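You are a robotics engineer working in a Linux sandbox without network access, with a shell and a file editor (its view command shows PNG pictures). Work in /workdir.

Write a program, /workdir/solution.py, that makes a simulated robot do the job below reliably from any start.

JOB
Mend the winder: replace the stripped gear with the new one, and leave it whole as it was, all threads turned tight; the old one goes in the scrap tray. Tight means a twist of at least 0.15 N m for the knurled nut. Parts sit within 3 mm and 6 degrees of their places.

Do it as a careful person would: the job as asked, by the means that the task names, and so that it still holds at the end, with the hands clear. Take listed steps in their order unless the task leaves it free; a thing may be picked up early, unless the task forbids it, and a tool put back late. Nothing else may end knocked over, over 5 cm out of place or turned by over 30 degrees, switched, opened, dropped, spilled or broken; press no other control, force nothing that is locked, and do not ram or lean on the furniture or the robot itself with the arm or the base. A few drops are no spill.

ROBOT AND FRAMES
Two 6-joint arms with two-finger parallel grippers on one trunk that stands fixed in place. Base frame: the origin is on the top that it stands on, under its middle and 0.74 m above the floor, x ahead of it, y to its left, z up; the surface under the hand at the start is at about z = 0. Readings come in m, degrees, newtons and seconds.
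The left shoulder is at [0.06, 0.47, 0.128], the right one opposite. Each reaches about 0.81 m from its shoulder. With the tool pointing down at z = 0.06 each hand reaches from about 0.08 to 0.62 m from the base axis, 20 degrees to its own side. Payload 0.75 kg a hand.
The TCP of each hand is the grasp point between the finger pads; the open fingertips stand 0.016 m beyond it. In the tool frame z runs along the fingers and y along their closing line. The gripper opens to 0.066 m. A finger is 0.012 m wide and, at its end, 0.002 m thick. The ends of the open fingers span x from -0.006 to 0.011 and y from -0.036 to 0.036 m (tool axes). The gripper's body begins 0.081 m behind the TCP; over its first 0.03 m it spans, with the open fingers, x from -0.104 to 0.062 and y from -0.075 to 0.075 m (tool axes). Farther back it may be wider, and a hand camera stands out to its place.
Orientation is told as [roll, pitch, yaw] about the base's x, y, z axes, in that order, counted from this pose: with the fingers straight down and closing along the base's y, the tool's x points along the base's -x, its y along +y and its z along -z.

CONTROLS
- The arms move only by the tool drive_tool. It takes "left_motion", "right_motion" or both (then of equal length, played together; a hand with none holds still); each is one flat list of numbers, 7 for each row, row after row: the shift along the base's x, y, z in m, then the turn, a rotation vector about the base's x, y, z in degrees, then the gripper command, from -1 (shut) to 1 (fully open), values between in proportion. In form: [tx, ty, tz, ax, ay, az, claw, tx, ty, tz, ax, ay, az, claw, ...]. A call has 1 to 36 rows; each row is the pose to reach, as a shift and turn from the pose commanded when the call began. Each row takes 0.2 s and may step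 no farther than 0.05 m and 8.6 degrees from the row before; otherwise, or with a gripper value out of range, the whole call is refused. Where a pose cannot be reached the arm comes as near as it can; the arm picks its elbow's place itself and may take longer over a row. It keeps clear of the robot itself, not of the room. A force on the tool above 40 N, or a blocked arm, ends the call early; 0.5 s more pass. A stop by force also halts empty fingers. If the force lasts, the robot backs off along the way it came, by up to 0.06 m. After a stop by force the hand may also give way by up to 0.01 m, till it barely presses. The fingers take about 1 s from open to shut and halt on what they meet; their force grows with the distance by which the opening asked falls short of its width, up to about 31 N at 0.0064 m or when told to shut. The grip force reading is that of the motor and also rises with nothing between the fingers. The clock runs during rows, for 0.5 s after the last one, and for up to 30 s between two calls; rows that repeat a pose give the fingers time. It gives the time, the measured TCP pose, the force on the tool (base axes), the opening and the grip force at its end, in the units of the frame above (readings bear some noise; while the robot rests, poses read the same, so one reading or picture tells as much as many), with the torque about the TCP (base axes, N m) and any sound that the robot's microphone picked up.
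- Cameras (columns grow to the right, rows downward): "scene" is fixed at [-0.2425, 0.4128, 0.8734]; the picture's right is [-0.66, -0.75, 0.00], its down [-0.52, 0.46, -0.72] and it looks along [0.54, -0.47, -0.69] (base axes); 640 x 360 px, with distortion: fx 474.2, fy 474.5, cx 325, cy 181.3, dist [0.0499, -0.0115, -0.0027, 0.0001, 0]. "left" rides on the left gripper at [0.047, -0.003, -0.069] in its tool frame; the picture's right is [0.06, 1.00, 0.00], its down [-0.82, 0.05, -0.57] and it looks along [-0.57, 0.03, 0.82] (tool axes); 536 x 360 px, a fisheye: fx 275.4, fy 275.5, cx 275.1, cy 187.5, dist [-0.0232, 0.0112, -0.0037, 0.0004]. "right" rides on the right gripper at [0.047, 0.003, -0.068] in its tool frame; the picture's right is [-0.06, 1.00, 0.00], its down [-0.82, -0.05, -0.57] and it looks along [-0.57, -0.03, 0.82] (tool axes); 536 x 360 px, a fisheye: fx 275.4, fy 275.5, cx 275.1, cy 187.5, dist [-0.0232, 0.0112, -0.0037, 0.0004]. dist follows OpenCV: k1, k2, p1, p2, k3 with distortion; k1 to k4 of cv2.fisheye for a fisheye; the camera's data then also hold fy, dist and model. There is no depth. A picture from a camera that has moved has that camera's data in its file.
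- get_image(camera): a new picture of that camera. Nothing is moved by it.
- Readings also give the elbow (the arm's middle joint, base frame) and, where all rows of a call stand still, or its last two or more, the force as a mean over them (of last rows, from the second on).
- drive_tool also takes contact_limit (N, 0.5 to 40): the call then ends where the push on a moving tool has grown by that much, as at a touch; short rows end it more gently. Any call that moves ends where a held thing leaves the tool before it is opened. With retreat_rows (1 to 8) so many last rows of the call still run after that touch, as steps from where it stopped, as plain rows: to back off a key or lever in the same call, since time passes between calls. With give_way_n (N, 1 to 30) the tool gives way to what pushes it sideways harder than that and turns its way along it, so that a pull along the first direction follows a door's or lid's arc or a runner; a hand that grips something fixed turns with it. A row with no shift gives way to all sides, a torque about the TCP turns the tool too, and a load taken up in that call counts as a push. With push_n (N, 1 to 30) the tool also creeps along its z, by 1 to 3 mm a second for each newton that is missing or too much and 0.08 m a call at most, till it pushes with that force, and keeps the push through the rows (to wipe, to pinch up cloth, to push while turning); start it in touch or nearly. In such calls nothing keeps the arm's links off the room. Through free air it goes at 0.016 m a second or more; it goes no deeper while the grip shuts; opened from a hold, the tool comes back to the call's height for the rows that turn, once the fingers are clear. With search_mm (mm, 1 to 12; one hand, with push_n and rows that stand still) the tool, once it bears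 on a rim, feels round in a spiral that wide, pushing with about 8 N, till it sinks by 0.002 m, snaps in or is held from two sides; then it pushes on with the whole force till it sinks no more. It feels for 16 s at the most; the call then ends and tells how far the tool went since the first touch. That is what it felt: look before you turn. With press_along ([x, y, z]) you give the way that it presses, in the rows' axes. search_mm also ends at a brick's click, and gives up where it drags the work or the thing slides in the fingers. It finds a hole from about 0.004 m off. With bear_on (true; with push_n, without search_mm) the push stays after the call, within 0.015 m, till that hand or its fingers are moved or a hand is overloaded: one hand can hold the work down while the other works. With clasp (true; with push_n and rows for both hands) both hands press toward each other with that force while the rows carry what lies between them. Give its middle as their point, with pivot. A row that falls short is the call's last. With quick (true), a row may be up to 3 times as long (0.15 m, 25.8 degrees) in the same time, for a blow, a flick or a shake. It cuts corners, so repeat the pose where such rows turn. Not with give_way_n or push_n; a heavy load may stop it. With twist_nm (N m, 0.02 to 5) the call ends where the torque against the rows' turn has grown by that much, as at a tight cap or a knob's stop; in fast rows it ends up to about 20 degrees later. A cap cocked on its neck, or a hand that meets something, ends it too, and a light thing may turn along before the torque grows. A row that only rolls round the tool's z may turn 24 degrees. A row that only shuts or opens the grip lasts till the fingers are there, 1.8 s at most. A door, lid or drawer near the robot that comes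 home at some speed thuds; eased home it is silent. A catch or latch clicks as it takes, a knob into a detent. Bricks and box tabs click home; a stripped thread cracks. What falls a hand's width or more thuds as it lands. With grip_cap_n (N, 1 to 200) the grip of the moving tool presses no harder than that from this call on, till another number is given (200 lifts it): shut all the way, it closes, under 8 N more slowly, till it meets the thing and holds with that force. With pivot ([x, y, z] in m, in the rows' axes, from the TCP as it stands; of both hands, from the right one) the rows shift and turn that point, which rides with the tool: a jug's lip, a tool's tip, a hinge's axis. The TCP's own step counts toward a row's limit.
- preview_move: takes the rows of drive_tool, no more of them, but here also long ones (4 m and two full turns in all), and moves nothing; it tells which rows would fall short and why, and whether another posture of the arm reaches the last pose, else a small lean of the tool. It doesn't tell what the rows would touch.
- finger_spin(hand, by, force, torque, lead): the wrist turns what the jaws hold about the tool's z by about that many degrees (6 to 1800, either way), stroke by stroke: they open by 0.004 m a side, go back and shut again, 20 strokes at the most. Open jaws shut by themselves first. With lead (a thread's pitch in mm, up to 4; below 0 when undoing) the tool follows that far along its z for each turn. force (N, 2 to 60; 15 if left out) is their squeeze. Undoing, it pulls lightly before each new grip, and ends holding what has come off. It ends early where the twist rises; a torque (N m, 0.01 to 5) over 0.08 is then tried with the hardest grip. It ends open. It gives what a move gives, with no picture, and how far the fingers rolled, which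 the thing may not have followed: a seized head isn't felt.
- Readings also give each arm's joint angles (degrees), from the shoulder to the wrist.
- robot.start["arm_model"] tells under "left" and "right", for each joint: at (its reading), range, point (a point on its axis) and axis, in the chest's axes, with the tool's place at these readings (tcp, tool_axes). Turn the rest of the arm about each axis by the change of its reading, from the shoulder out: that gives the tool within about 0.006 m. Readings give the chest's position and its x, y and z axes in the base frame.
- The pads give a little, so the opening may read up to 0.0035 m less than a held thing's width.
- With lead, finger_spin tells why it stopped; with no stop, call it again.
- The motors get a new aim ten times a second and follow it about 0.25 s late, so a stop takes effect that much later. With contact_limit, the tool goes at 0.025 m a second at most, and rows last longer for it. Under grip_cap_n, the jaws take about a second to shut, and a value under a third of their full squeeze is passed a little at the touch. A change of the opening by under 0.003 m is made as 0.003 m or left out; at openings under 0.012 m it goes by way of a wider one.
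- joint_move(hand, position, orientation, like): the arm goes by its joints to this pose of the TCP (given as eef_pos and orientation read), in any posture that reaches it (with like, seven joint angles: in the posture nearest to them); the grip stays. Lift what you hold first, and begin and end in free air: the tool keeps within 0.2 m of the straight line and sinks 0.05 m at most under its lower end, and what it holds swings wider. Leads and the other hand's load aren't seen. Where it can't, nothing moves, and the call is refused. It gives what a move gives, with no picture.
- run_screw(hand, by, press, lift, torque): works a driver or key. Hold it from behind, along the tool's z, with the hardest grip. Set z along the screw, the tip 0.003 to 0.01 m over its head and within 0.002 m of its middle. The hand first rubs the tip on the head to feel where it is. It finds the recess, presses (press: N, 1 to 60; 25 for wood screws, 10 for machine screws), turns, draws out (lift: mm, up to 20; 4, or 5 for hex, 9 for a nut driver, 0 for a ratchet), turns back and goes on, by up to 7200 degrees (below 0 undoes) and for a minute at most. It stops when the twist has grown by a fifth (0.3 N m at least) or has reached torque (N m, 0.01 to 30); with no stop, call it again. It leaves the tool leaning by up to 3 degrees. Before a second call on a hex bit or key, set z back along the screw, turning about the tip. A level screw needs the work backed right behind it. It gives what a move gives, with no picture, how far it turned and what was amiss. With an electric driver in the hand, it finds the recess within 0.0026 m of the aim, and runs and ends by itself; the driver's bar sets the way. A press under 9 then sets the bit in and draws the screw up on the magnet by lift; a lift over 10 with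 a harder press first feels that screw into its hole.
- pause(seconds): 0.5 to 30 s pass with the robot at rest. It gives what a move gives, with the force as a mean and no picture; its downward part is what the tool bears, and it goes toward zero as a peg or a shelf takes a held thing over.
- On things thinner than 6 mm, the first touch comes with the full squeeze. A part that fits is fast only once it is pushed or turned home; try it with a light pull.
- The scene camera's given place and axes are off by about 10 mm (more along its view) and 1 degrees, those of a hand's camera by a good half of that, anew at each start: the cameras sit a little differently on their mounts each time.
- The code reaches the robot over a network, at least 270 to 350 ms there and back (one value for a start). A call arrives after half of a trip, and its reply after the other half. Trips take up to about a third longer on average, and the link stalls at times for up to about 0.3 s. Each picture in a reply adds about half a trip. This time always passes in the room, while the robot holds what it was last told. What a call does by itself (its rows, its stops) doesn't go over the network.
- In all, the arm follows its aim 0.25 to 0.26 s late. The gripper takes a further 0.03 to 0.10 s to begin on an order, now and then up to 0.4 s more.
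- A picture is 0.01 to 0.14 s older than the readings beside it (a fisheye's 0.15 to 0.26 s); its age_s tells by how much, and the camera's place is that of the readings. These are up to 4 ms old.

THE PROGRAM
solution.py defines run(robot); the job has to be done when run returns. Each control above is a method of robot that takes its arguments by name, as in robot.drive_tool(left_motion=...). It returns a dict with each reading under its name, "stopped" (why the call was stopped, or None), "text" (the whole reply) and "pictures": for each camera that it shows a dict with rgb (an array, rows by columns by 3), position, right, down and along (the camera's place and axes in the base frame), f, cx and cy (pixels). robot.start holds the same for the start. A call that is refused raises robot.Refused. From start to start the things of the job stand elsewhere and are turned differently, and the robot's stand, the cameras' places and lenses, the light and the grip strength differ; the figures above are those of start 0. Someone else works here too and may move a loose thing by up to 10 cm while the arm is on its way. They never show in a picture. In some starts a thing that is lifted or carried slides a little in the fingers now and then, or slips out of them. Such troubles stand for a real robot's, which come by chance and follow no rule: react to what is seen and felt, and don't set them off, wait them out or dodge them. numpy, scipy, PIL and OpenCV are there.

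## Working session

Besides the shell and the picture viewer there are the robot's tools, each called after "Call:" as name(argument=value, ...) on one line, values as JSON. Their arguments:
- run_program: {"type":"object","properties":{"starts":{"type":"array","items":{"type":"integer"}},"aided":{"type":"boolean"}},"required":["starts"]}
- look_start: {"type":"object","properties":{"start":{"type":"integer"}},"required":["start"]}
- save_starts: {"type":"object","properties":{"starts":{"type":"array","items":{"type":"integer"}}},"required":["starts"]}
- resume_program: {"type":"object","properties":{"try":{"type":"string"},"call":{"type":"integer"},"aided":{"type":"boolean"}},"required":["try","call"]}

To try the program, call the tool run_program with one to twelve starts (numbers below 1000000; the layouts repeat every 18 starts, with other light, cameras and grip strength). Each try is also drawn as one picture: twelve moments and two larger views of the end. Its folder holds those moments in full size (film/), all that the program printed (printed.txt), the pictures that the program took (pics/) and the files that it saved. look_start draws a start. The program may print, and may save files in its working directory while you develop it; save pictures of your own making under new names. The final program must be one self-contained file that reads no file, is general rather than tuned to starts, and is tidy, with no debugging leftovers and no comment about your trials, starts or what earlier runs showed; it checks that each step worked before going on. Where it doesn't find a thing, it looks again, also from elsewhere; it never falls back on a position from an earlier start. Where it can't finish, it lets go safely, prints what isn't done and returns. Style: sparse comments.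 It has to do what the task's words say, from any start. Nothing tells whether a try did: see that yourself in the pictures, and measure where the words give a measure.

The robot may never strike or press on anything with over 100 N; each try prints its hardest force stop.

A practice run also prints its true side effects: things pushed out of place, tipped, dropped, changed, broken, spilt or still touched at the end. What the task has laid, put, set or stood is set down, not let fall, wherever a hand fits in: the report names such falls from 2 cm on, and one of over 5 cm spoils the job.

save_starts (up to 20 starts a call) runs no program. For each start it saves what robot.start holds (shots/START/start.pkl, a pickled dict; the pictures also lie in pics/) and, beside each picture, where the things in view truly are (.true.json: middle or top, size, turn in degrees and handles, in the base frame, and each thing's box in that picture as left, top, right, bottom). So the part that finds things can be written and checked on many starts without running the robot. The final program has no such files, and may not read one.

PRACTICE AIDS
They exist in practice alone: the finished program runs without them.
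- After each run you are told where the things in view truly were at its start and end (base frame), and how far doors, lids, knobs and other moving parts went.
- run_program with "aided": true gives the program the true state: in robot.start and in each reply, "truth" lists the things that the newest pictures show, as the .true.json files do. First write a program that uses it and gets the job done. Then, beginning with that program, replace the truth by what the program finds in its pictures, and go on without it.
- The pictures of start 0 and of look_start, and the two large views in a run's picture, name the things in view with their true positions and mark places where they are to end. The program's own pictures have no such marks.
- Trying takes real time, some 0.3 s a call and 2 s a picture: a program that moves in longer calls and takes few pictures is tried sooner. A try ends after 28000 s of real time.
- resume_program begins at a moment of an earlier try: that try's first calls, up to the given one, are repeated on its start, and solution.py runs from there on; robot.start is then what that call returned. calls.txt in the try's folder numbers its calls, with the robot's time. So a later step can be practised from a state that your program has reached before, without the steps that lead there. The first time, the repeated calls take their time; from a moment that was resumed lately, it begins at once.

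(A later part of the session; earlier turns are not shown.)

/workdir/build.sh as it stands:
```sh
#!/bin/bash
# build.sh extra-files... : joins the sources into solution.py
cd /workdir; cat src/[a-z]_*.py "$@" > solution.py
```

```bash
cd /workdir && ./build.sh && wc solution.py && sed -n 1,620p solution.py
```

```text
 1917 12078 94502 solution.py
"""Mend the yarn winder: strip it down, swap the middle gear, and build it up again."""
from contextlib import suppress
from functools import partial

import cv2
import numpy as np
from scipy import ndimage
from scipy.spatial.transform import Rotation

MM = 0.001
DEG = np.pi / 180
UP = np.array([0.0, 0.0, 1.0])
LEVEL = np.array([1.0, 1.0, 0.0])
ORIGIN = np.zeros(3)
TOOL_DOWN = np.diag([-1.0, 1.0, -1.0])


class Trouble(Exception):
    """A step could not be finished."""


class Setback(Trouble):
    """A step went wrong in a way that a fresh attempt may mend."""


# ---------------------------------------------------------------- poses

def pose(p=(0, 0, 0), R=None):
    T = np.eye(4)
    T[:3, 3] = p
    if R is not None:
        T[:3, :3] = R
    return T


def turn(v):
    return cv2.Rodrigues(np.array(v, float))[0]


def rotvec(R):
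    return Rotation.from_matrix(R[:3, :3]).as_rotvec()


def flat(x=0.0, y=0.0, z=0.0, yaw=0.0):
    return pose((x, y, z), turn(UP * yaw))


def hand_pose(p, yaw):
    return pose(p, turn(UP * yaw) @ TOOL_DOWN)


def inv(T):
    return pose(-T[:3, :3].T @ T[:3, 3], T[:3, :3].T)


def apply(T, P):
    return np.asarray(P, float) @ T[:3, :3].T + T[:3, 3]


def shifted(T, d):
    return pose(T[:3, 3] + d, T[:3, :3])


def nudged(T, x):
    """Shift by x[:3] and turn by x[3:] about the pose's own origin, in the outer axes."""
    return pose(T[:3, 3] + x[:3], turn(x[3:6]) @ T[:3, :3])


def gap_between(A, B):
    return np.r_[A[:3, 3] - B[:3, 3], rotvec(A[:3, :3] @ B[:3, :3].T)]


def is_near(A, B, distance, angle):
    d = gap_between(A, B)
    return norm(d[:3]) < distance and norm(d[3:]) < angle


def wrap(a, period=2 * np.pi):
    return (a + period / 2) % period - period / 2


def yaw_of(T):
    return np.arctan2(T[1, 0] - T[0, 1], T[0, 0] + T[1, 1])


def hand_yaw(T):
    return yaw_of(T[:3, :3] @ TOOL_DOWN)


def tilt_of(T):
    return np.arccos(np.clip(T[2, 2], -1, 1))


def lean_of(H):
    """The turn that takes a hand from straight down to this pose."""
    return rotvec(H @ inv(hand_pose(ORIGIN, hand_yaw(H))))


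def pitched(angle):
    return pose(R=turn([0, angle, 0]))


def raised(T, height):
    return shifted(T, UP * height)


def lattice(lo, hi, step):
    """A grid of points on the level z = 0."""
    x, y = np.meshgrid(*(np.arange(a, b + step / 2, step) for a, b in zip(lo, hi)), indexing="ij")
    return np.dstack([x, y, 0 * x])


def unit(v):
    return v / np.maximum(np.linalg.norm(v, axis=-1, keepdims=True), 1e-12)


def norm(v):
    return float(np.linalg.norm(v))


# ---------------------------------------------------------------- solids

class Box:
    def __init__(self, colour, lo, hi, edges=True):
        self.colour, self.edges = colour, edges
        self.lo, self.hi = np.array(lo) * MM, np.array(hi) * MM

    def hit(self, eye, rays):
        step = 1 / np.where(np.abs(rays) < 1e-12, 1e-12, rays)
        a, b = (self.lo - eye) * step, (self.hi - eye) * step
        enter = np.minimum(a, b)
        t = enter.max(1)
        return np.where((t < np.maximum(a, b).min(1)) & (t > 0), t, np.inf), enter.argmax(1) == 2

    def bounds(self):
        return (self.lo + self.hi) / 2, norm(self.hi - self.lo) / 2

    def point(self, c):
        return self.lo + c * (self.hi - self.lo)

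    def cloud(self):
        counts = 2 + ((self.hi - self.lo) / (12 * MM)).astype(int)
        return self.point(np.indices(counts).reshape(3, -1).T / (counts - 1))

    def outline(self, eye, spacing):
        spots, ways = [], []
        for k in range(3):
            n = max(1, int((self.hi[k] - self.lo[k]) / spacing))
            for a, b in ((0, 0), (0, 1), (1, 0), (1, 1)):
                c = np.zeros((n, 3))
                c[:, k], c[:, k - 1], c[:, k - 2] = (np.arange(n) + 0.5) / n, a, b
                spots.append(c)
                ways.append(np.tile(np.eye(3)[k], (n, 1)))
        return np.vstack(spots), np.vstack(ways)


class Round:
    """An upright cylinder or cut cone."""

    def __init__(self, colour, x, y, z0, z1, r0, r1=None, edges=True):
        self.colour, self.edges = colour, edges
        self.at = np.array([x, y]) * MM
        self.z0, self.z1, self.r0, self.r1 = z0 * MM, z1 * MM, r0 * MM, (r0 if r1 is None else r1) * MM
        self.slope = (self.r1 - self.r0) / (self.z1 - self.z0)

    def hit(self, eye, rays):
        o, dz = eye[:2] - self.at, np.where(np.abs(rays[:, 2]) < 1e-12, 1e-12, rays[:, 2])
        r = self.r0 + self.slope * (eye[2] - self.z0)
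        a = rays[:, 0] ** 2 + rays[:, 1] ** 2 - (self.slope * dz) ** 2
        a = np.where(np.abs(a) < 1e-12, 1e-12, a)
        b = rays[:, :2] @ o - r * self.slope * dz
        disc = b * b - a * (o @ o - r * r)
        t = (-b - np.sqrt(np.maximum(disc, 0))) / a
        z = eye[2] + t * dz
        side = np.where((disc > 0) & (t > 0) & (z > self.z0) & (z < self.z1), t, np.inf)
        level, radius = (self.z1, self.r1) if eye[2] > self.z0 else (self.z0, self.r0)
        t = (level - eye[2]) / dz
        cap = np.where((t > 0) & (((o + t[:, None] * rays[:, :2]) ** 2).sum(1) < radius ** 2), t, np.inf)
        return np.minimum(side, cap), cap < side

    def bounds(self):
        return np.r_[self.at, (self.z0 + self.z1) / 2], np.hypot(max(self.r0, self.r1), (self.z1 - self.z0) / 2)

    def point(self, c):
        r = self.r0 + (self.r1 - self.r0) * c[:, 2:]
        return np.hstack([self.at + r * c[:, :2], self.z0 + (self.z1 - self.z0) * c[:, 2:]])

    def cloud(self):
        a, z = np.mgrid[0:2 * np.pi:17j, 0:1:(2 + int((self.z1 - self.z0) / (12 * MM))) * 1j].reshape(2, -1)
        return self.point(np.c_[np.cos(a), np.sin(a), z])

    def outline(self, eye, spacing):
        spots, ways = [], []
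        for level, radius in ((0, self.r0), (1, self.r1)):
            n = max(10, int(9 * radius / spacing))
            a = np.arange(n) * 2 * np.pi / n
            spots.append(np.c_[np.cos(a), np.sin(a), np.full(n, level)])
            ways.append(np.c_[-np.sin(a), np.cos(a), np.zeros(n)])
        o = eye[:2] - self.at
        k = (self.r0 + self.slope * (eye[2] - self.z0)) / max(norm(o), 1e-9)
        n = int(1.4 * (self.z1 - self.z0) / spacing)
        if abs(k) < 1 and n:
            for a in np.arctan2(o[1], o[0]) + np.array([-1, 1]) * np.arccos(k):
                spots.append(np.c_[np.full(n, np.cos(a)), np.full(n, np.sin(a)), (np.arange(n) + 0.5) / n])
                ways.append(np.tile(unit(np.array([self.slope * np.cos(a), self.slope * np.sin(a), 1])), (n, 1)))
        return np.vstack(spots), np.vstack(ways)


class Cog(Round):
    """A toothed disc with a gap on its x axis; its teeth count as edges once their turn is known."""

    def __init__(self, colour, height, teeth):
        super().__init__(colour, 0, 0, 0, height, teeth - 2.3, edges=False)
        self.teeth, self.tip = teeth, (teeth + 2) * MM

    def rim(self, xy):
        from_gap = np.abs(wrap(np.arctan2(xy[:, 1], xy[:, 0]) * self.teeth))
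        return np.interp(from_gap, [45 * DEG, 148 * DEG], [self.r0, self.tip])

    def hit(self, eye, rays):
        t, cap = super().hit(eye, rays)
        dz = np.where(np.abs(rays[:, 2]) < 1e-12, 1e-12, rays[:, 2])
        for k, level in enumerate(np.linspace(0, self.z1, 9)[::-1 if eye[2] > 0 else 1]):
            s = (level - eye[2]) / dz
            xy = eye[:2] + s[:, None] * rays[:, :2]
            inside = (s > 0) & (s < t) & (np.hypot(*xy.T) < self.rim(xy))
            t, cap = np.where(inside, s, t), np.where(inside, k == 0, cap)
        return t, cap

    def bounds(self):
        return UP * self.z1 / 2, np.hypot(self.tip, self.z1 / 2)

    def point(self, c):
        return np.c_[self.rim(c)[:, None] * c[:, :2], self.z1 * c[:, 2]]

    def outline(self, eye, spacing):
        a = (2 * np.pi * np.arange(self.teeth)[:, None] + np.array([-125, -90, 90, 125, 180]) * DEG).ravel() / self.teeth
        spots, next_spots = (np.c_[np.cos(b), np.sin(b), np.full(len(a), eye[2] > 0)] for b in (a, a + 1e-4))
        return spots, unit(self.point(next_spots) - self.point(spots))


class Bore(Round):
    """A hole's mouth: it is shaded like a wall."""

    def __init__(self, colour, x, y, z, radius):
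        super().__init__(colour, x, y, z, z + 0.05, radius)

    def hit(self, eye, rays):
        return super().hit(eye, rays)[0], np.zeros(len(rays), bool)

# ---------------------------------------------------------------- pictures

TABLE, CREAM, WHITE, STEEL, GREY, SLATE, GREEN, BLUE, GOLD, ORANGE, WOOD, RED = range(12)
# Mean and spread of log(R/G), log(B/G) and log brightness, counted from the table top's.
PAINT = np.array([
    [0.00, 0.00, -0.10, 0.030, 0.035, 0.40],
    [0.05, -0.08, -0.10, 0.035, 0.040, 0.45],
    [0.00, 0.02, 0.05, 0.030, 0.040, 0.35],
    [0.00, 0.03, -0.30, 0.040, 0.050, 0.50],
    [0.01, 0.04, -1.00, 0.050, 0.060, 0.45],
    [-0.19, 0.11, -0.50, 0.070, 0.060, 0.40],
    [-0.60, 0.00, -0.70, 0.180, 0.090, 0.40],
    [-0.33, 0.45, -0.50, 0.120, 0.130, 0.40],
    [0.22, -0.68, -0.40, 0.120, 0.160, 0.50],
    [0.35, -0.73, -0.70, 0.080, 0.150, 0.45],
    [0.22, -0.35, -0.35, 0.060, 0.080, 0.35],
    [0.85, -0.05, -0.80, 0.220, 0.100, 0.40]], np.float32)
ACROSS = np.array([[0, 1], [-1, 0]])


def tone(rgb):
    level = np.log(np.maximum(rgb, 0) + 8)
    return np.stack([level[..., 0] - level[..., 1], level[..., 2] - level[..., 1], level.mean(-1)], -1)


def unclipped(rgb, white):
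    """Burnt-out channels, guessed from the others as for a pale and slightly warm surface."""
    tint = np.exp(np.insert(white[:2] + PAINT[CREAM, :2] / 2, 1, 0))
    return np.where(rgb > 251, np.maximum(rgb, (rgb / tint).max(-1, keepdims=True) * tint), rgb)


def sample(image, uv):
    uv = uv.astype(np.float32)
    return cv2.remap(image, uv[..., 0], uv[..., 1], cv2.INTER_CUBIC, borderMode=cv2.BORDER_REPLICATE)


class View:
    """A picture from a hand's fisheye camera."""

    def __init__(self, picture, white=None):
        self.rgb = (picture["rgb"] if white is None else unclipped(picture["rgb"], white)).astype(np.float32)
        self.f = np.array([picture["f"], picture["fy"]])
        self.centre = np.array([picture["cx"], picture["cy"]])
        self.lens = np.array(picture["dist"], float)
        u, _, vt = np.linalg.svd(np.array([picture["right"], picture["down"], picture["along"]]).T)
        self.told = pose(picture["position"], u @ vt)
        self.height, self.width = self.rgb.shape[:2]
        y, x = np.mgrid[:self.height, :self.width]
        self.free = (np.hypot(x - self.centre[0], y - self.centre[1]) < 1.04 * self.f[0]).astype(np.uint8)
        self.raw = tone(cv2.GaussianBlur(self.rgb, (0, 0), 1.0))
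        self.white = white

    def table_tone(self, cam):
        """The commonest light tone where the table should be in sight."""
        tones, seen = self.tones_at(cam, lattice((0.08, -0.45), (0.48, 0.45), 0.005))
        tones = tones[seen]
        tones = tones[tones[:, 2] > np.percentile(tones[:, 2], 80) - 0.35]
        white = np.median(tones, 0)
        for _ in range(4):
            off = np.linalg.norm(tones[:, :2] - white[:2], axis=1)
            white = np.median(tones[off <= max(0.035, np.percentile(off, 20))], 0)
        return white

    def misfit(self, colour, tones):
        return (((tones - self.white - PAINT[colour, ..., :3]) / PAINT[colour, ..., 3:]) ** 2).sum(-1)

    def project(self, P):
        r = np.maximum(np.hypot(P[:, 0], P[:, 1]), 1e-9)
        a = np.arctan2(r, P[:, 2])
        return self.centre + self.f * P[:, :2] * (a * self.bend(np.minimum(a, 1.5)) / r)[:, None]

    def bend(self, a):
        k, a2 = self.lens, a * a
        return 1 + a2 * (k[0] + a2 * (k[1] + a2 * (k[2] + a2 * k[3])))

    def rays(self, uv):
        m = (uv - self.centre) / self.f
        a = r = np.maximum(np.linalg.norm(m, axis=1), 1e-9)
        for _ in range(3):
            a = r / self.bend(np.minimum(a, 1.5))
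        return np.c_[m * (np.sin(a) / r)[:, None], np.cos(a)]

    def sees(self, uv):
        x, y = np.round(uv).astype(int).T
        inside = (x > 2) & (x < self.width - 3) & (y > 2) & (y < self.height - 3)
        return inside & (self.free[y.clip(0, self.height - 1), x.clip(0, self.width - 1)] > 0)

    def tones_at(self, cam, points, image=None):
        """The tones at a grid of points, and whether each is in the picture."""
        uv, shape = self.project(apply(inv(cam), points.reshape(-1, 3))), points.shape[:2]
        return sample(self.raw if image is None else image, uv.reshape(*shape, 2)), self.sees(uv).reshape(shape)

    def normals(self, P, ways):
        uv = self.project(P)
        return uv, unit(self.project(P + 1e-4 * ways) - uv) @ ACROSS

    def profiles(self, uv, normals, reach):
        """Along each normal: the places tried, the colours before and after, and the slope between."""
        s = np.arange(-reach - 3, reach + 3.1, 0.5)
        at = uv[:, None] + s[:, None] * normals[:, None]
        rgb = sum(sample(self.rgb, at + k * (normals @ ACROSS)[:, None]) for k in (-1.2, 0, 1.2)) / 3
        cut = [rgb[:, k:k + len(s) - 12] for k in range(13)]
        before, after = sum(cut[:4]) / 4, sum(cut[9:]) / 4
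        slope = ((cut[7] + cut[8] - cut[4] - cut[5]) * unit(after - before)).sum(-1) / 3
        return s[6:-6], before, after, slope


def best_step(s, slope, score):
    """The best scoring peak of each slope, to a fraction of a pixel."""
    peak = np.zeros(slope.shape, bool)
    peak[:, 1:-1] = (slope[:, 1:-1] >= slope[:, :-2]) & (slope[:, 1:-1] > slope[:, 2:])
    score = score * peak
    i, k = np.arange(len(slope)), score.argmax(1).clip(1, len(s) - 2)
    a, b, c = slope[i, k - 1], slope[i, k], slope[i, k + 1]
    return s[k] + (0.25 * (a - c) / np.minimum(a - 2 * b + c, -1e-6)).clip(-0.5, 0.5), score[i, k]


def cast(cam, rays, scene):
    """What each ray meets first: its distance, its colour and whether it faces up."""
    rays = rays @ cam[:3, :3].T
    depth = np.where(rays[:, 2] < -1e-6, -(cam[2, 3] + 2 * MM) / np.minimum(rays[:, 2], -1e-6), 9.0)
    colour, top = np.full(len(rays), TABLE), np.ones(len(rays), bool)
    for T, solids in scene:
        eye, ways = apply(inv(T), cam[:3, 3]), rays @ T[:3, :3]
        for solid in solids:
            middle, radius = solid.bounds()
            along = ways @ (middle - eye)
            k = np.flatnonzero(along ** 2 > (middle - eye) @ (middle - eye) - radius ** 2)
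            t, cap = solid.hit(eye, ways[k])
            near = t < depth[k]
            k = k[near]
            depth[k], colour[k], top[k] = t[near], solid.colour, cap[near] & (abs(T[2, 2]) > 0.7)
    return depth, colour, top


class Edges:
    """Points on the edges of a scene that a camera should see, and where the picture has them."""

    def __init__(self, view, cam, scene, wanted, reach):
        rows = [np.zeros((0, 14))]
        for i in wanted:
            M = inv(cam) @ scene[i][0]
            eye = inv(M)[:3, 3]
            for j, solid in enumerate(scene[i][1]):
                if solid.edges:
                    spots, ways = solid.outline(eye, 3 * MM)
                    P = solid.point(spots)
                    rows.append(np.c_[np.tile([i, j], (len(P), 1)), spots, P, apply(M, P), ways @ M[:3, :3].T])
        rows = np.vstack(rows)
        uv, n = view.normals(rows[:, 8:11], rows[:, 11:])
        keep = view.sees(uv + 3 * n) & view.sees(uv - 3 * n)
        rows, uv, n = rows[keep], uv[keep], n[keep]
        wide = max(3.5, 0.7 * reach)
        probes = uv[:, None] + np.array([-wide, -0.6, 0, 0.6, wide])[:, None] * n[:, None]
        depth, colour, top = (a.reshape(-1, 5) for a in cast(cam, view.rays(probes.reshape(-1, 2)), scene))
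        even = (top[:, 0] == top[:, 1]) & (top[:, 3] == top[:, 4])
        vivid = colour[:, [1, 3]].max(1) > STEEL
        keep = ((depth[:, 2] > np.linalg.norm(rows[:, 8:11], axis=1) - 0.7 * MM)
                & (colour[:, 0] == colour[:, 1]) & (colour[:, 3] == colour[:, 4])
                & np.where(colour[:, 1] != colour[:, 3], vivid | even, even & (top[:, 1] != top[:, 3])))
        self.owner, self.point, self.uv, self.normal = rows[keep, 0].astype(int), rows[keep, 5:8], uv[keep], n[keep]
        self.faint = colour[keep, 1] == colour[keep, 3]
        self.aim, self.found = self.uv, np.zeros(len(self.uv), bool)
        if keep.any():
            self.seek(view, colour[keep][:, [1, 3]], top[keep][:, [1, 3]].astype(float), reach)

    def seek(self, view, colour, top, reach):
        s, before, after, slope = view.profiles(self.uv, self.normal, reach)
        before, after = tone(before), tone(after)
        a, b = PAINT[colour[:, 0]], PAINT[colour[:, 1]]
        change = b[:, :3] - a[:, :3]
        change[:, 2] += 0.4 * (top[:, 1] - top[:, 0])
        weight = change / (a[:, 3:] ** 2 + b[:, 3:] ** 2)
        weight /= (weight * change).sum(1, keepdims=True)
        step = ((after - before) * weight[:, None]).sum(-1)
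        miss = view.misfit(colour[:, :1], before) + view.misfit(colour[:, 1:], after)
        score = np.minimum(step, 1.2) * np.exp(-miss / 40 - 0.3 * (s / reach) ** 2) * (slope > 3) * slope / (abs(slope) + 6)
        shift, score = best_step(s, slope, score)
        self.aim, self.found = self.uv + shift[:, None] * self.normal, score > 0.15

    def offsets(self, view, cam, poses):
        M = (inv(cam) @ np.array(poses))[self.owner]
        P = (M[:, :3, :3] @ self.point[:, :, None])[:, :, 0] + M[:, :3, 3]
        return ((view.project(P) - self.aim) * self.normal).sum(1)


def robust_step(residual, x, information, scale, use, noise=1.0):
    """One Gauss-Newton step with outliers weighted down and a prior around zero."""
    r0 = residual(x)[use]
    J = np.array([(residual(x + 1e-5 * e)[use] - r0) / 1e-5 for e in np.eye(len(x))]).T
    step = np.zeros(len(x))
    for _ in range(6):
        w = 1 / (1 + ((r0 + J @ step) / scale) ** 2) / noise ** 2
        H = (J.T * w) @ J + information
        step = -np.linalg.solve(H, (J.T * w) @ r0 + information @ x)
    return x + step, H


def tooth_phase(view, cam, T, cog, scene, play):
    """For a gear near the pose T: its pose with a gap on its x axis, and how clear its teeth are."""
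    face = UP * cog.z1 * (apply(inv(T), cam[:3, 3])[2] > 0)
    a = np.arange(8 * cog.teeth) * 2 * np.pi / (8 * cog.teeth)
    ring = np.c_[np.cos(a), np.sin(a), 0 * a]
    near = apply(inv(cam) @ T, face + ring * cog.r0)
    clear = cast(cam, unit(near), scene)[0] > np.linalg.norm(near, axis=1) - 6 * MM
    shifts = lattice((-play, -play), (play, play), 0.4 * MM).reshape(-1, 3)
    rim, seen = view.tones_at(cam, apply(T, face + shifts[:, None] + ring * (cog.r0 + 2 * MM)))
    inner, _ = view.tones_at(cam, apply(T, face + shifts[:, None] + ring * (cog.r0 - 1.7 * MM)))
    gaps, use = np.minimum(np.linalg.norm(rim - inner, axis=-1), 0.35), clear & seen
    wave = ((gaps - ndimage.uniform_filter1d(gaps, 8, mode="wrap")) * use) @ np.exp(1j * cog.teeth * a)
    k = np.abs(wave).argmax()
    return T @ flat(*shifts[k], np.angle(wave[k]) / cog.teeth), abs(wave[k]) / max(use[k].sum(), len(a) / 3)


def toothed_discs(light, cell, cog):
    """The cells of a top view that lie within a ring of the cog's teeth."""
    n = int(1.2 * cog.tip / cell)
    x, y = np.mgrid[-n:n + 1, -n:n + 1] * cell
    ring = np.exp(1j * cog.teeth * np.arctan2(y, x) - (np.hypot(x, y) / MM - cog.teeth) ** 2 / 4)
    fine = ((light - cv2.blur(light, (5, 5))) / 0.05).clip(-1, 1)
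    match = np.hypot(cv2.filter2D(fine, -1, ring.real), cv2.filter2D(fine, -1, ring.imag)) / np.abs(ring).sum()
    middles = (match > 0.19) & (match == ndimage.maximum_filter(match, n))
    return middles.any() & (ndimage.distance_transform_edt(~middles) * cell < cog.tip)


class Search:
    """A patch of the table as a picture shows it, in which a thing is sought by its colours and shape."""

    def __init__(self, view, cam, others, thing, centre, span, likely=None):
        self.cam, self.others, self.thing = cam, others, thing
        cloud = np.vstack([apply(T, solid.cloud()) for T, solids in thing for solid in solids])
        self.middle = (cloud.min(0) + cloud.max(0)) / 2
        self.radius = np.linalg.norm(cloud - self.middle, axis=1).max()
        self.cell = max(self.radius / 24, 1.2 * norm(cam[:3, 3] - centre) / view.f[0])
        self.half, self.play = int(1.7 * self.radius / self.cell) + 3, int(0.4 * self.radius / self.cell) + 1
        self.border = self.half + self.play
        span += self.border * self.cell
        self.grid = lattice((-span, -span), (span, span), self.cell) + centre
        self.rays = unit(apply(inv(cam), self.grid))
        tones, self.seen = view.tones_at(cam, self.grid)
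        if likely:
            self.seen &= likely(self.grid)
        behind = np.full(self.seen.shape, TABLE)
        self.depth, behind[self.seen], _ = cast(cam, self.rays[self.seen], others)
        rival = np.minimum(view.misfit(behind, tones), 12)
        self.odds = {c: (((rival - view.misfit(c, tones)) / 6).clip(-1, 1) * self.seen).astype(np.float32)
                     for c in {solid.colour for _, solids in thing for solid in solids}}
        for cog in (solid for solid in thing[0][1] if isinstance(solid, Cog)):
            odds = self.odds[cog.colour]
            odds[toothed_discs(tones[..., 2], self.cell, cog) & self.seen & (odds > -0.7)] = 1
        self.alike = np.maximum(np.max(list(self.odds.values()), 0), 0)

    def window(self, image, at, half):
        return image[at[0] - half:at[0] + half + 1, at[1] - half:at[1] + half + 1] if half else image

    def draw(self, T, rays):
        return cast(self.cam, rays, [(T @ M, solids) for M, solids in self.thing])

    def scores(self, at, rest, yaw, half):
        """Draw the thing lying one way at a cell; gives its pose, its area, and how it fits when shifted about."""
        eye, ray = self.cam[:3, 3], self.rays[tuple(at)]
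        way, T = self.cam[:3, :3] @ ray, flat(yaw=yaw) @ rest
        ground = max(0, eye[2] + way[2] * cast(self.cam, ray[None], self.others)[0][0])
        ground *= ground < 0.052 and self.radius < 0.07
        middle = apply(T, self.middle)
        T = shifted(T, eye + way * (middle[2] + ground - eye[2]) / way[2] - middle)
        rays = self.window(self.rays, at, self.half)
        colour = self.draw(T, rays.reshape(-1, 3))[1].reshape(rays.shape[:2])
        inside = colour != TABLE
        halo = ndimage.binary_dilation(inside, iterations=max(2, self.half // 8)) & ~inside
        pairs = [(odds if half else odds.clip(-0.1, 1), colour == c) for c, odds in self.odds.items()]
        pairs.append((-self.alike, halo if half else 0.5 * halo))
        return T, inside, sum(cv2.matchTemplate(self.window(odds, at, half), mask.astype(np.float32), cv2.TM_CCORR)
                              for odds, mask in pairs)

    def match(self, at, rest, yaw):
        """The score, cell, yaw, pose and share of fitting area at the best place near a cell."""
        at = at.clip(self.border, len(self.grid) - self.border - 1)
        T, inside, score = self.scores(at, rest, yaw, self.border)
        step = np.array(np.unravel_index(score.argmax(), score.shape)) - self.play
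        area = max((inside & self.window(self.seen, at + step, self.half)).sum(), 0.6 * inside.sum(), 1)
        return score.max(), at + step, yaw, shifted(T, np.r_[step * self.cell, 0]), score.max() / area

    def best(self, rest, yaws):
        """The pose that fits best for the thing lying one way at about one of the yaws, and how well it fits."""
        found, middle = [], np.array(self.seen.shape) // 2
        maps = np.array([self.scores(middle, rest, yaw, 0)[2] for yaw in yaws])
        top = maps.max(0)
        peaks = np.argwhere((top == ndimage.maximum_filter(top, self.half)) & (top > 0.3 * max(top.max(), 1)))
        for i, j in sorted(peaks, key=lambda at: -top[tuple(at)])[:4]:
            near = np.unique((maps[:, i, j].argmax() + np.array([0, -1, 1, 6, 12, 18])) % len(yaws))
            trial = max((self.match(np.array([i, j]) + self.half, rest, yaw) for yaw in yaws[near]), key=lambda t: t[0])
            for turns in ((0, -10, -5, 5, 10), (0, -2.5, 2.5)) if len(yaws) > 1 else [(0,)]:
                trial = max((self.match(trial[1], rest, trial[2] + d * DEG) for d in turns), key=lambda t: t[0])
            found.append(trial)
        return max(found, key=lambda t: t[0] * np.clip(t[4], 0, 1))[3:] if found else (None, 0)

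    def evidence(self, T):
        """How much of the patch the thing explains at a pose, and how far the cells that it covers agree."""
        depth, colour, _ = self.draw(T, self.rays[self.seen])
        odds = np.concatenate([odds[self.seen][(colour == c) & (depth < self.depth + 2 * MM)] for c, odds in self.odds.items()])
        return odds.sum(), odds.sum() / (np.abs(odds).sum() + 5)


# ---------------------------------------------------------------- fingers

def finger_corners(gap, side):
    """One finger's outline from its far root over the tip to its near shoulder, in the tool frame."""
    corners = np.array([[-12.9, 0, -41.6], [-3.1, 0, 16], [6.9, 0, 16], [6.9, 1.5, 16], [16.4, 11.5, -21.6]]) * MM
    return (corners + [0, gap / 2, 0]) * [1, side, 1]


def finger_edges(gap):
    points, ways = [], []
    for side in (1, -1):
        c = finger_corners(gap, side)
        for a, b, t in ((0, 1, np.linspace(0.2, 0.96, 25)), (1, 2, np.linspace(0.2, 0.8, 10)),
                        (3, 4, np.linspace(0.06, 0.7, 20))):
            points.append(c[a] + t[:, None] * (c[b] - c[a]))
            ways.append(np.tile(-side * unit(c[b] - c[a]), (len(t), 1)))
    return np.vstack(points), np.vstack(ways)


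def hide_fingers(view, mount, gap):
    hidden = np.zeros_like(view.free)
    for side in (1, -1):
        c = finger_corners(gap, side)
        shoulder, out = c[3] + 0.7 * (c[4] - c[3]), np.array([0, 0.15 * side, 0])
        root = c[0] + 0.5 * (c[0] - c[1])
        ring = np.array([root, c[1], c[2], c[3], shoulder, shoulder + out, root + out, root])
        P = np.vstack([np.linspace(a, b, 12) for a, b in zip(ring, ring[1:])])
        cv2.fillPoly(hidden, [np.round(view.project(apply(inv(mount), P))).astype(np.int32)], 1)
    view.free[cv2.dilate(hidden, np.ones((5, 5), np.uint8)) > 0] = 0


def find_mount(view, told, gap):
    """The camera's true place on the hand, from the fingers in its picture; None if they are unclear."""
    points, ways = finger_edges(gap)

    def outline(x):
        M = inv(nudged(told, x))
        return view.normals(apply(M, points), ways @ M[:3, :3].T)

    def contrast(x):
        uv, n = outline(x)
        inside, outside = sample(view.raw[..., 2], np.array([uv - 4 * n, uv + 4 * n]))
        return (outside - inside).clip(-1, 1).sum()

    grid = np.mgrid[-18:18.1:1.5, -18:18.1:1.5, -35:35.1:5].reshape(3, -1).T * MM
    x = max((np.r_[told[:3, :3] @ g, 0, 0, 0] for g in grid), key=contrast)
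    information = np.diag(1 / np.array([6 * MM] * 3 + [0.6 * DEG] * 3) ** 2)
    for reach in (12, 8, 5, 3, 2, 2):
        uv, n = outline(x)
        s, before, after, slope = view.profiles(uv, n, reach)
        shift, score = best_step(s, slope, slope * (after.sum(-1) > before.sum(-1)) / (before.mean(-1) + 10))
        aim, use = uv + shift[:, None] * n, (score > 0.2) & view.sees(uv)
        x, _ = robust_step(lambda y: ((outline(y)[0] - aim) * n).sum(1), x, information, 0.2 * reach, use, 0.5)
    good = use & (np.abs(((outline(x)[0] - aim) * n).sum(1)) < 0.8)
    tips = np.r_[25:35, 80:90]
    return nudged(told, x) if good.mean() > 0.75 and good[tips].mean() > 0.7 else None



# ---------------------------------------------------------------- the parts, in mm; the winder's x runs from crank to cone

def slack(xy, z, tilt, yaw):
    return np.array([xy * MM, xy * MM, z * MM, tilt * DEG, tilt * DEG, yaw * DEG])


FIXED, LAID, MOUNTED, HELD, TUMBLED = (slack(*s) for s in (
```

```bash
cd /workdir && cat runs/028_start94/printed.txt | cut -c1-200 | head -30; cat runs/028_start30/printed.txt | cut -c1-200 | head -30; cat runs/028_start96/printed.txt | cut -c1-200 | head; cat runs/028_start79/printed.txt | cut -c1-200 | head
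```

```text
Setback: the crank nut does not run down.
The winder is mended.
The winder is mended.
The winder is mended.
The winder is mended.
```

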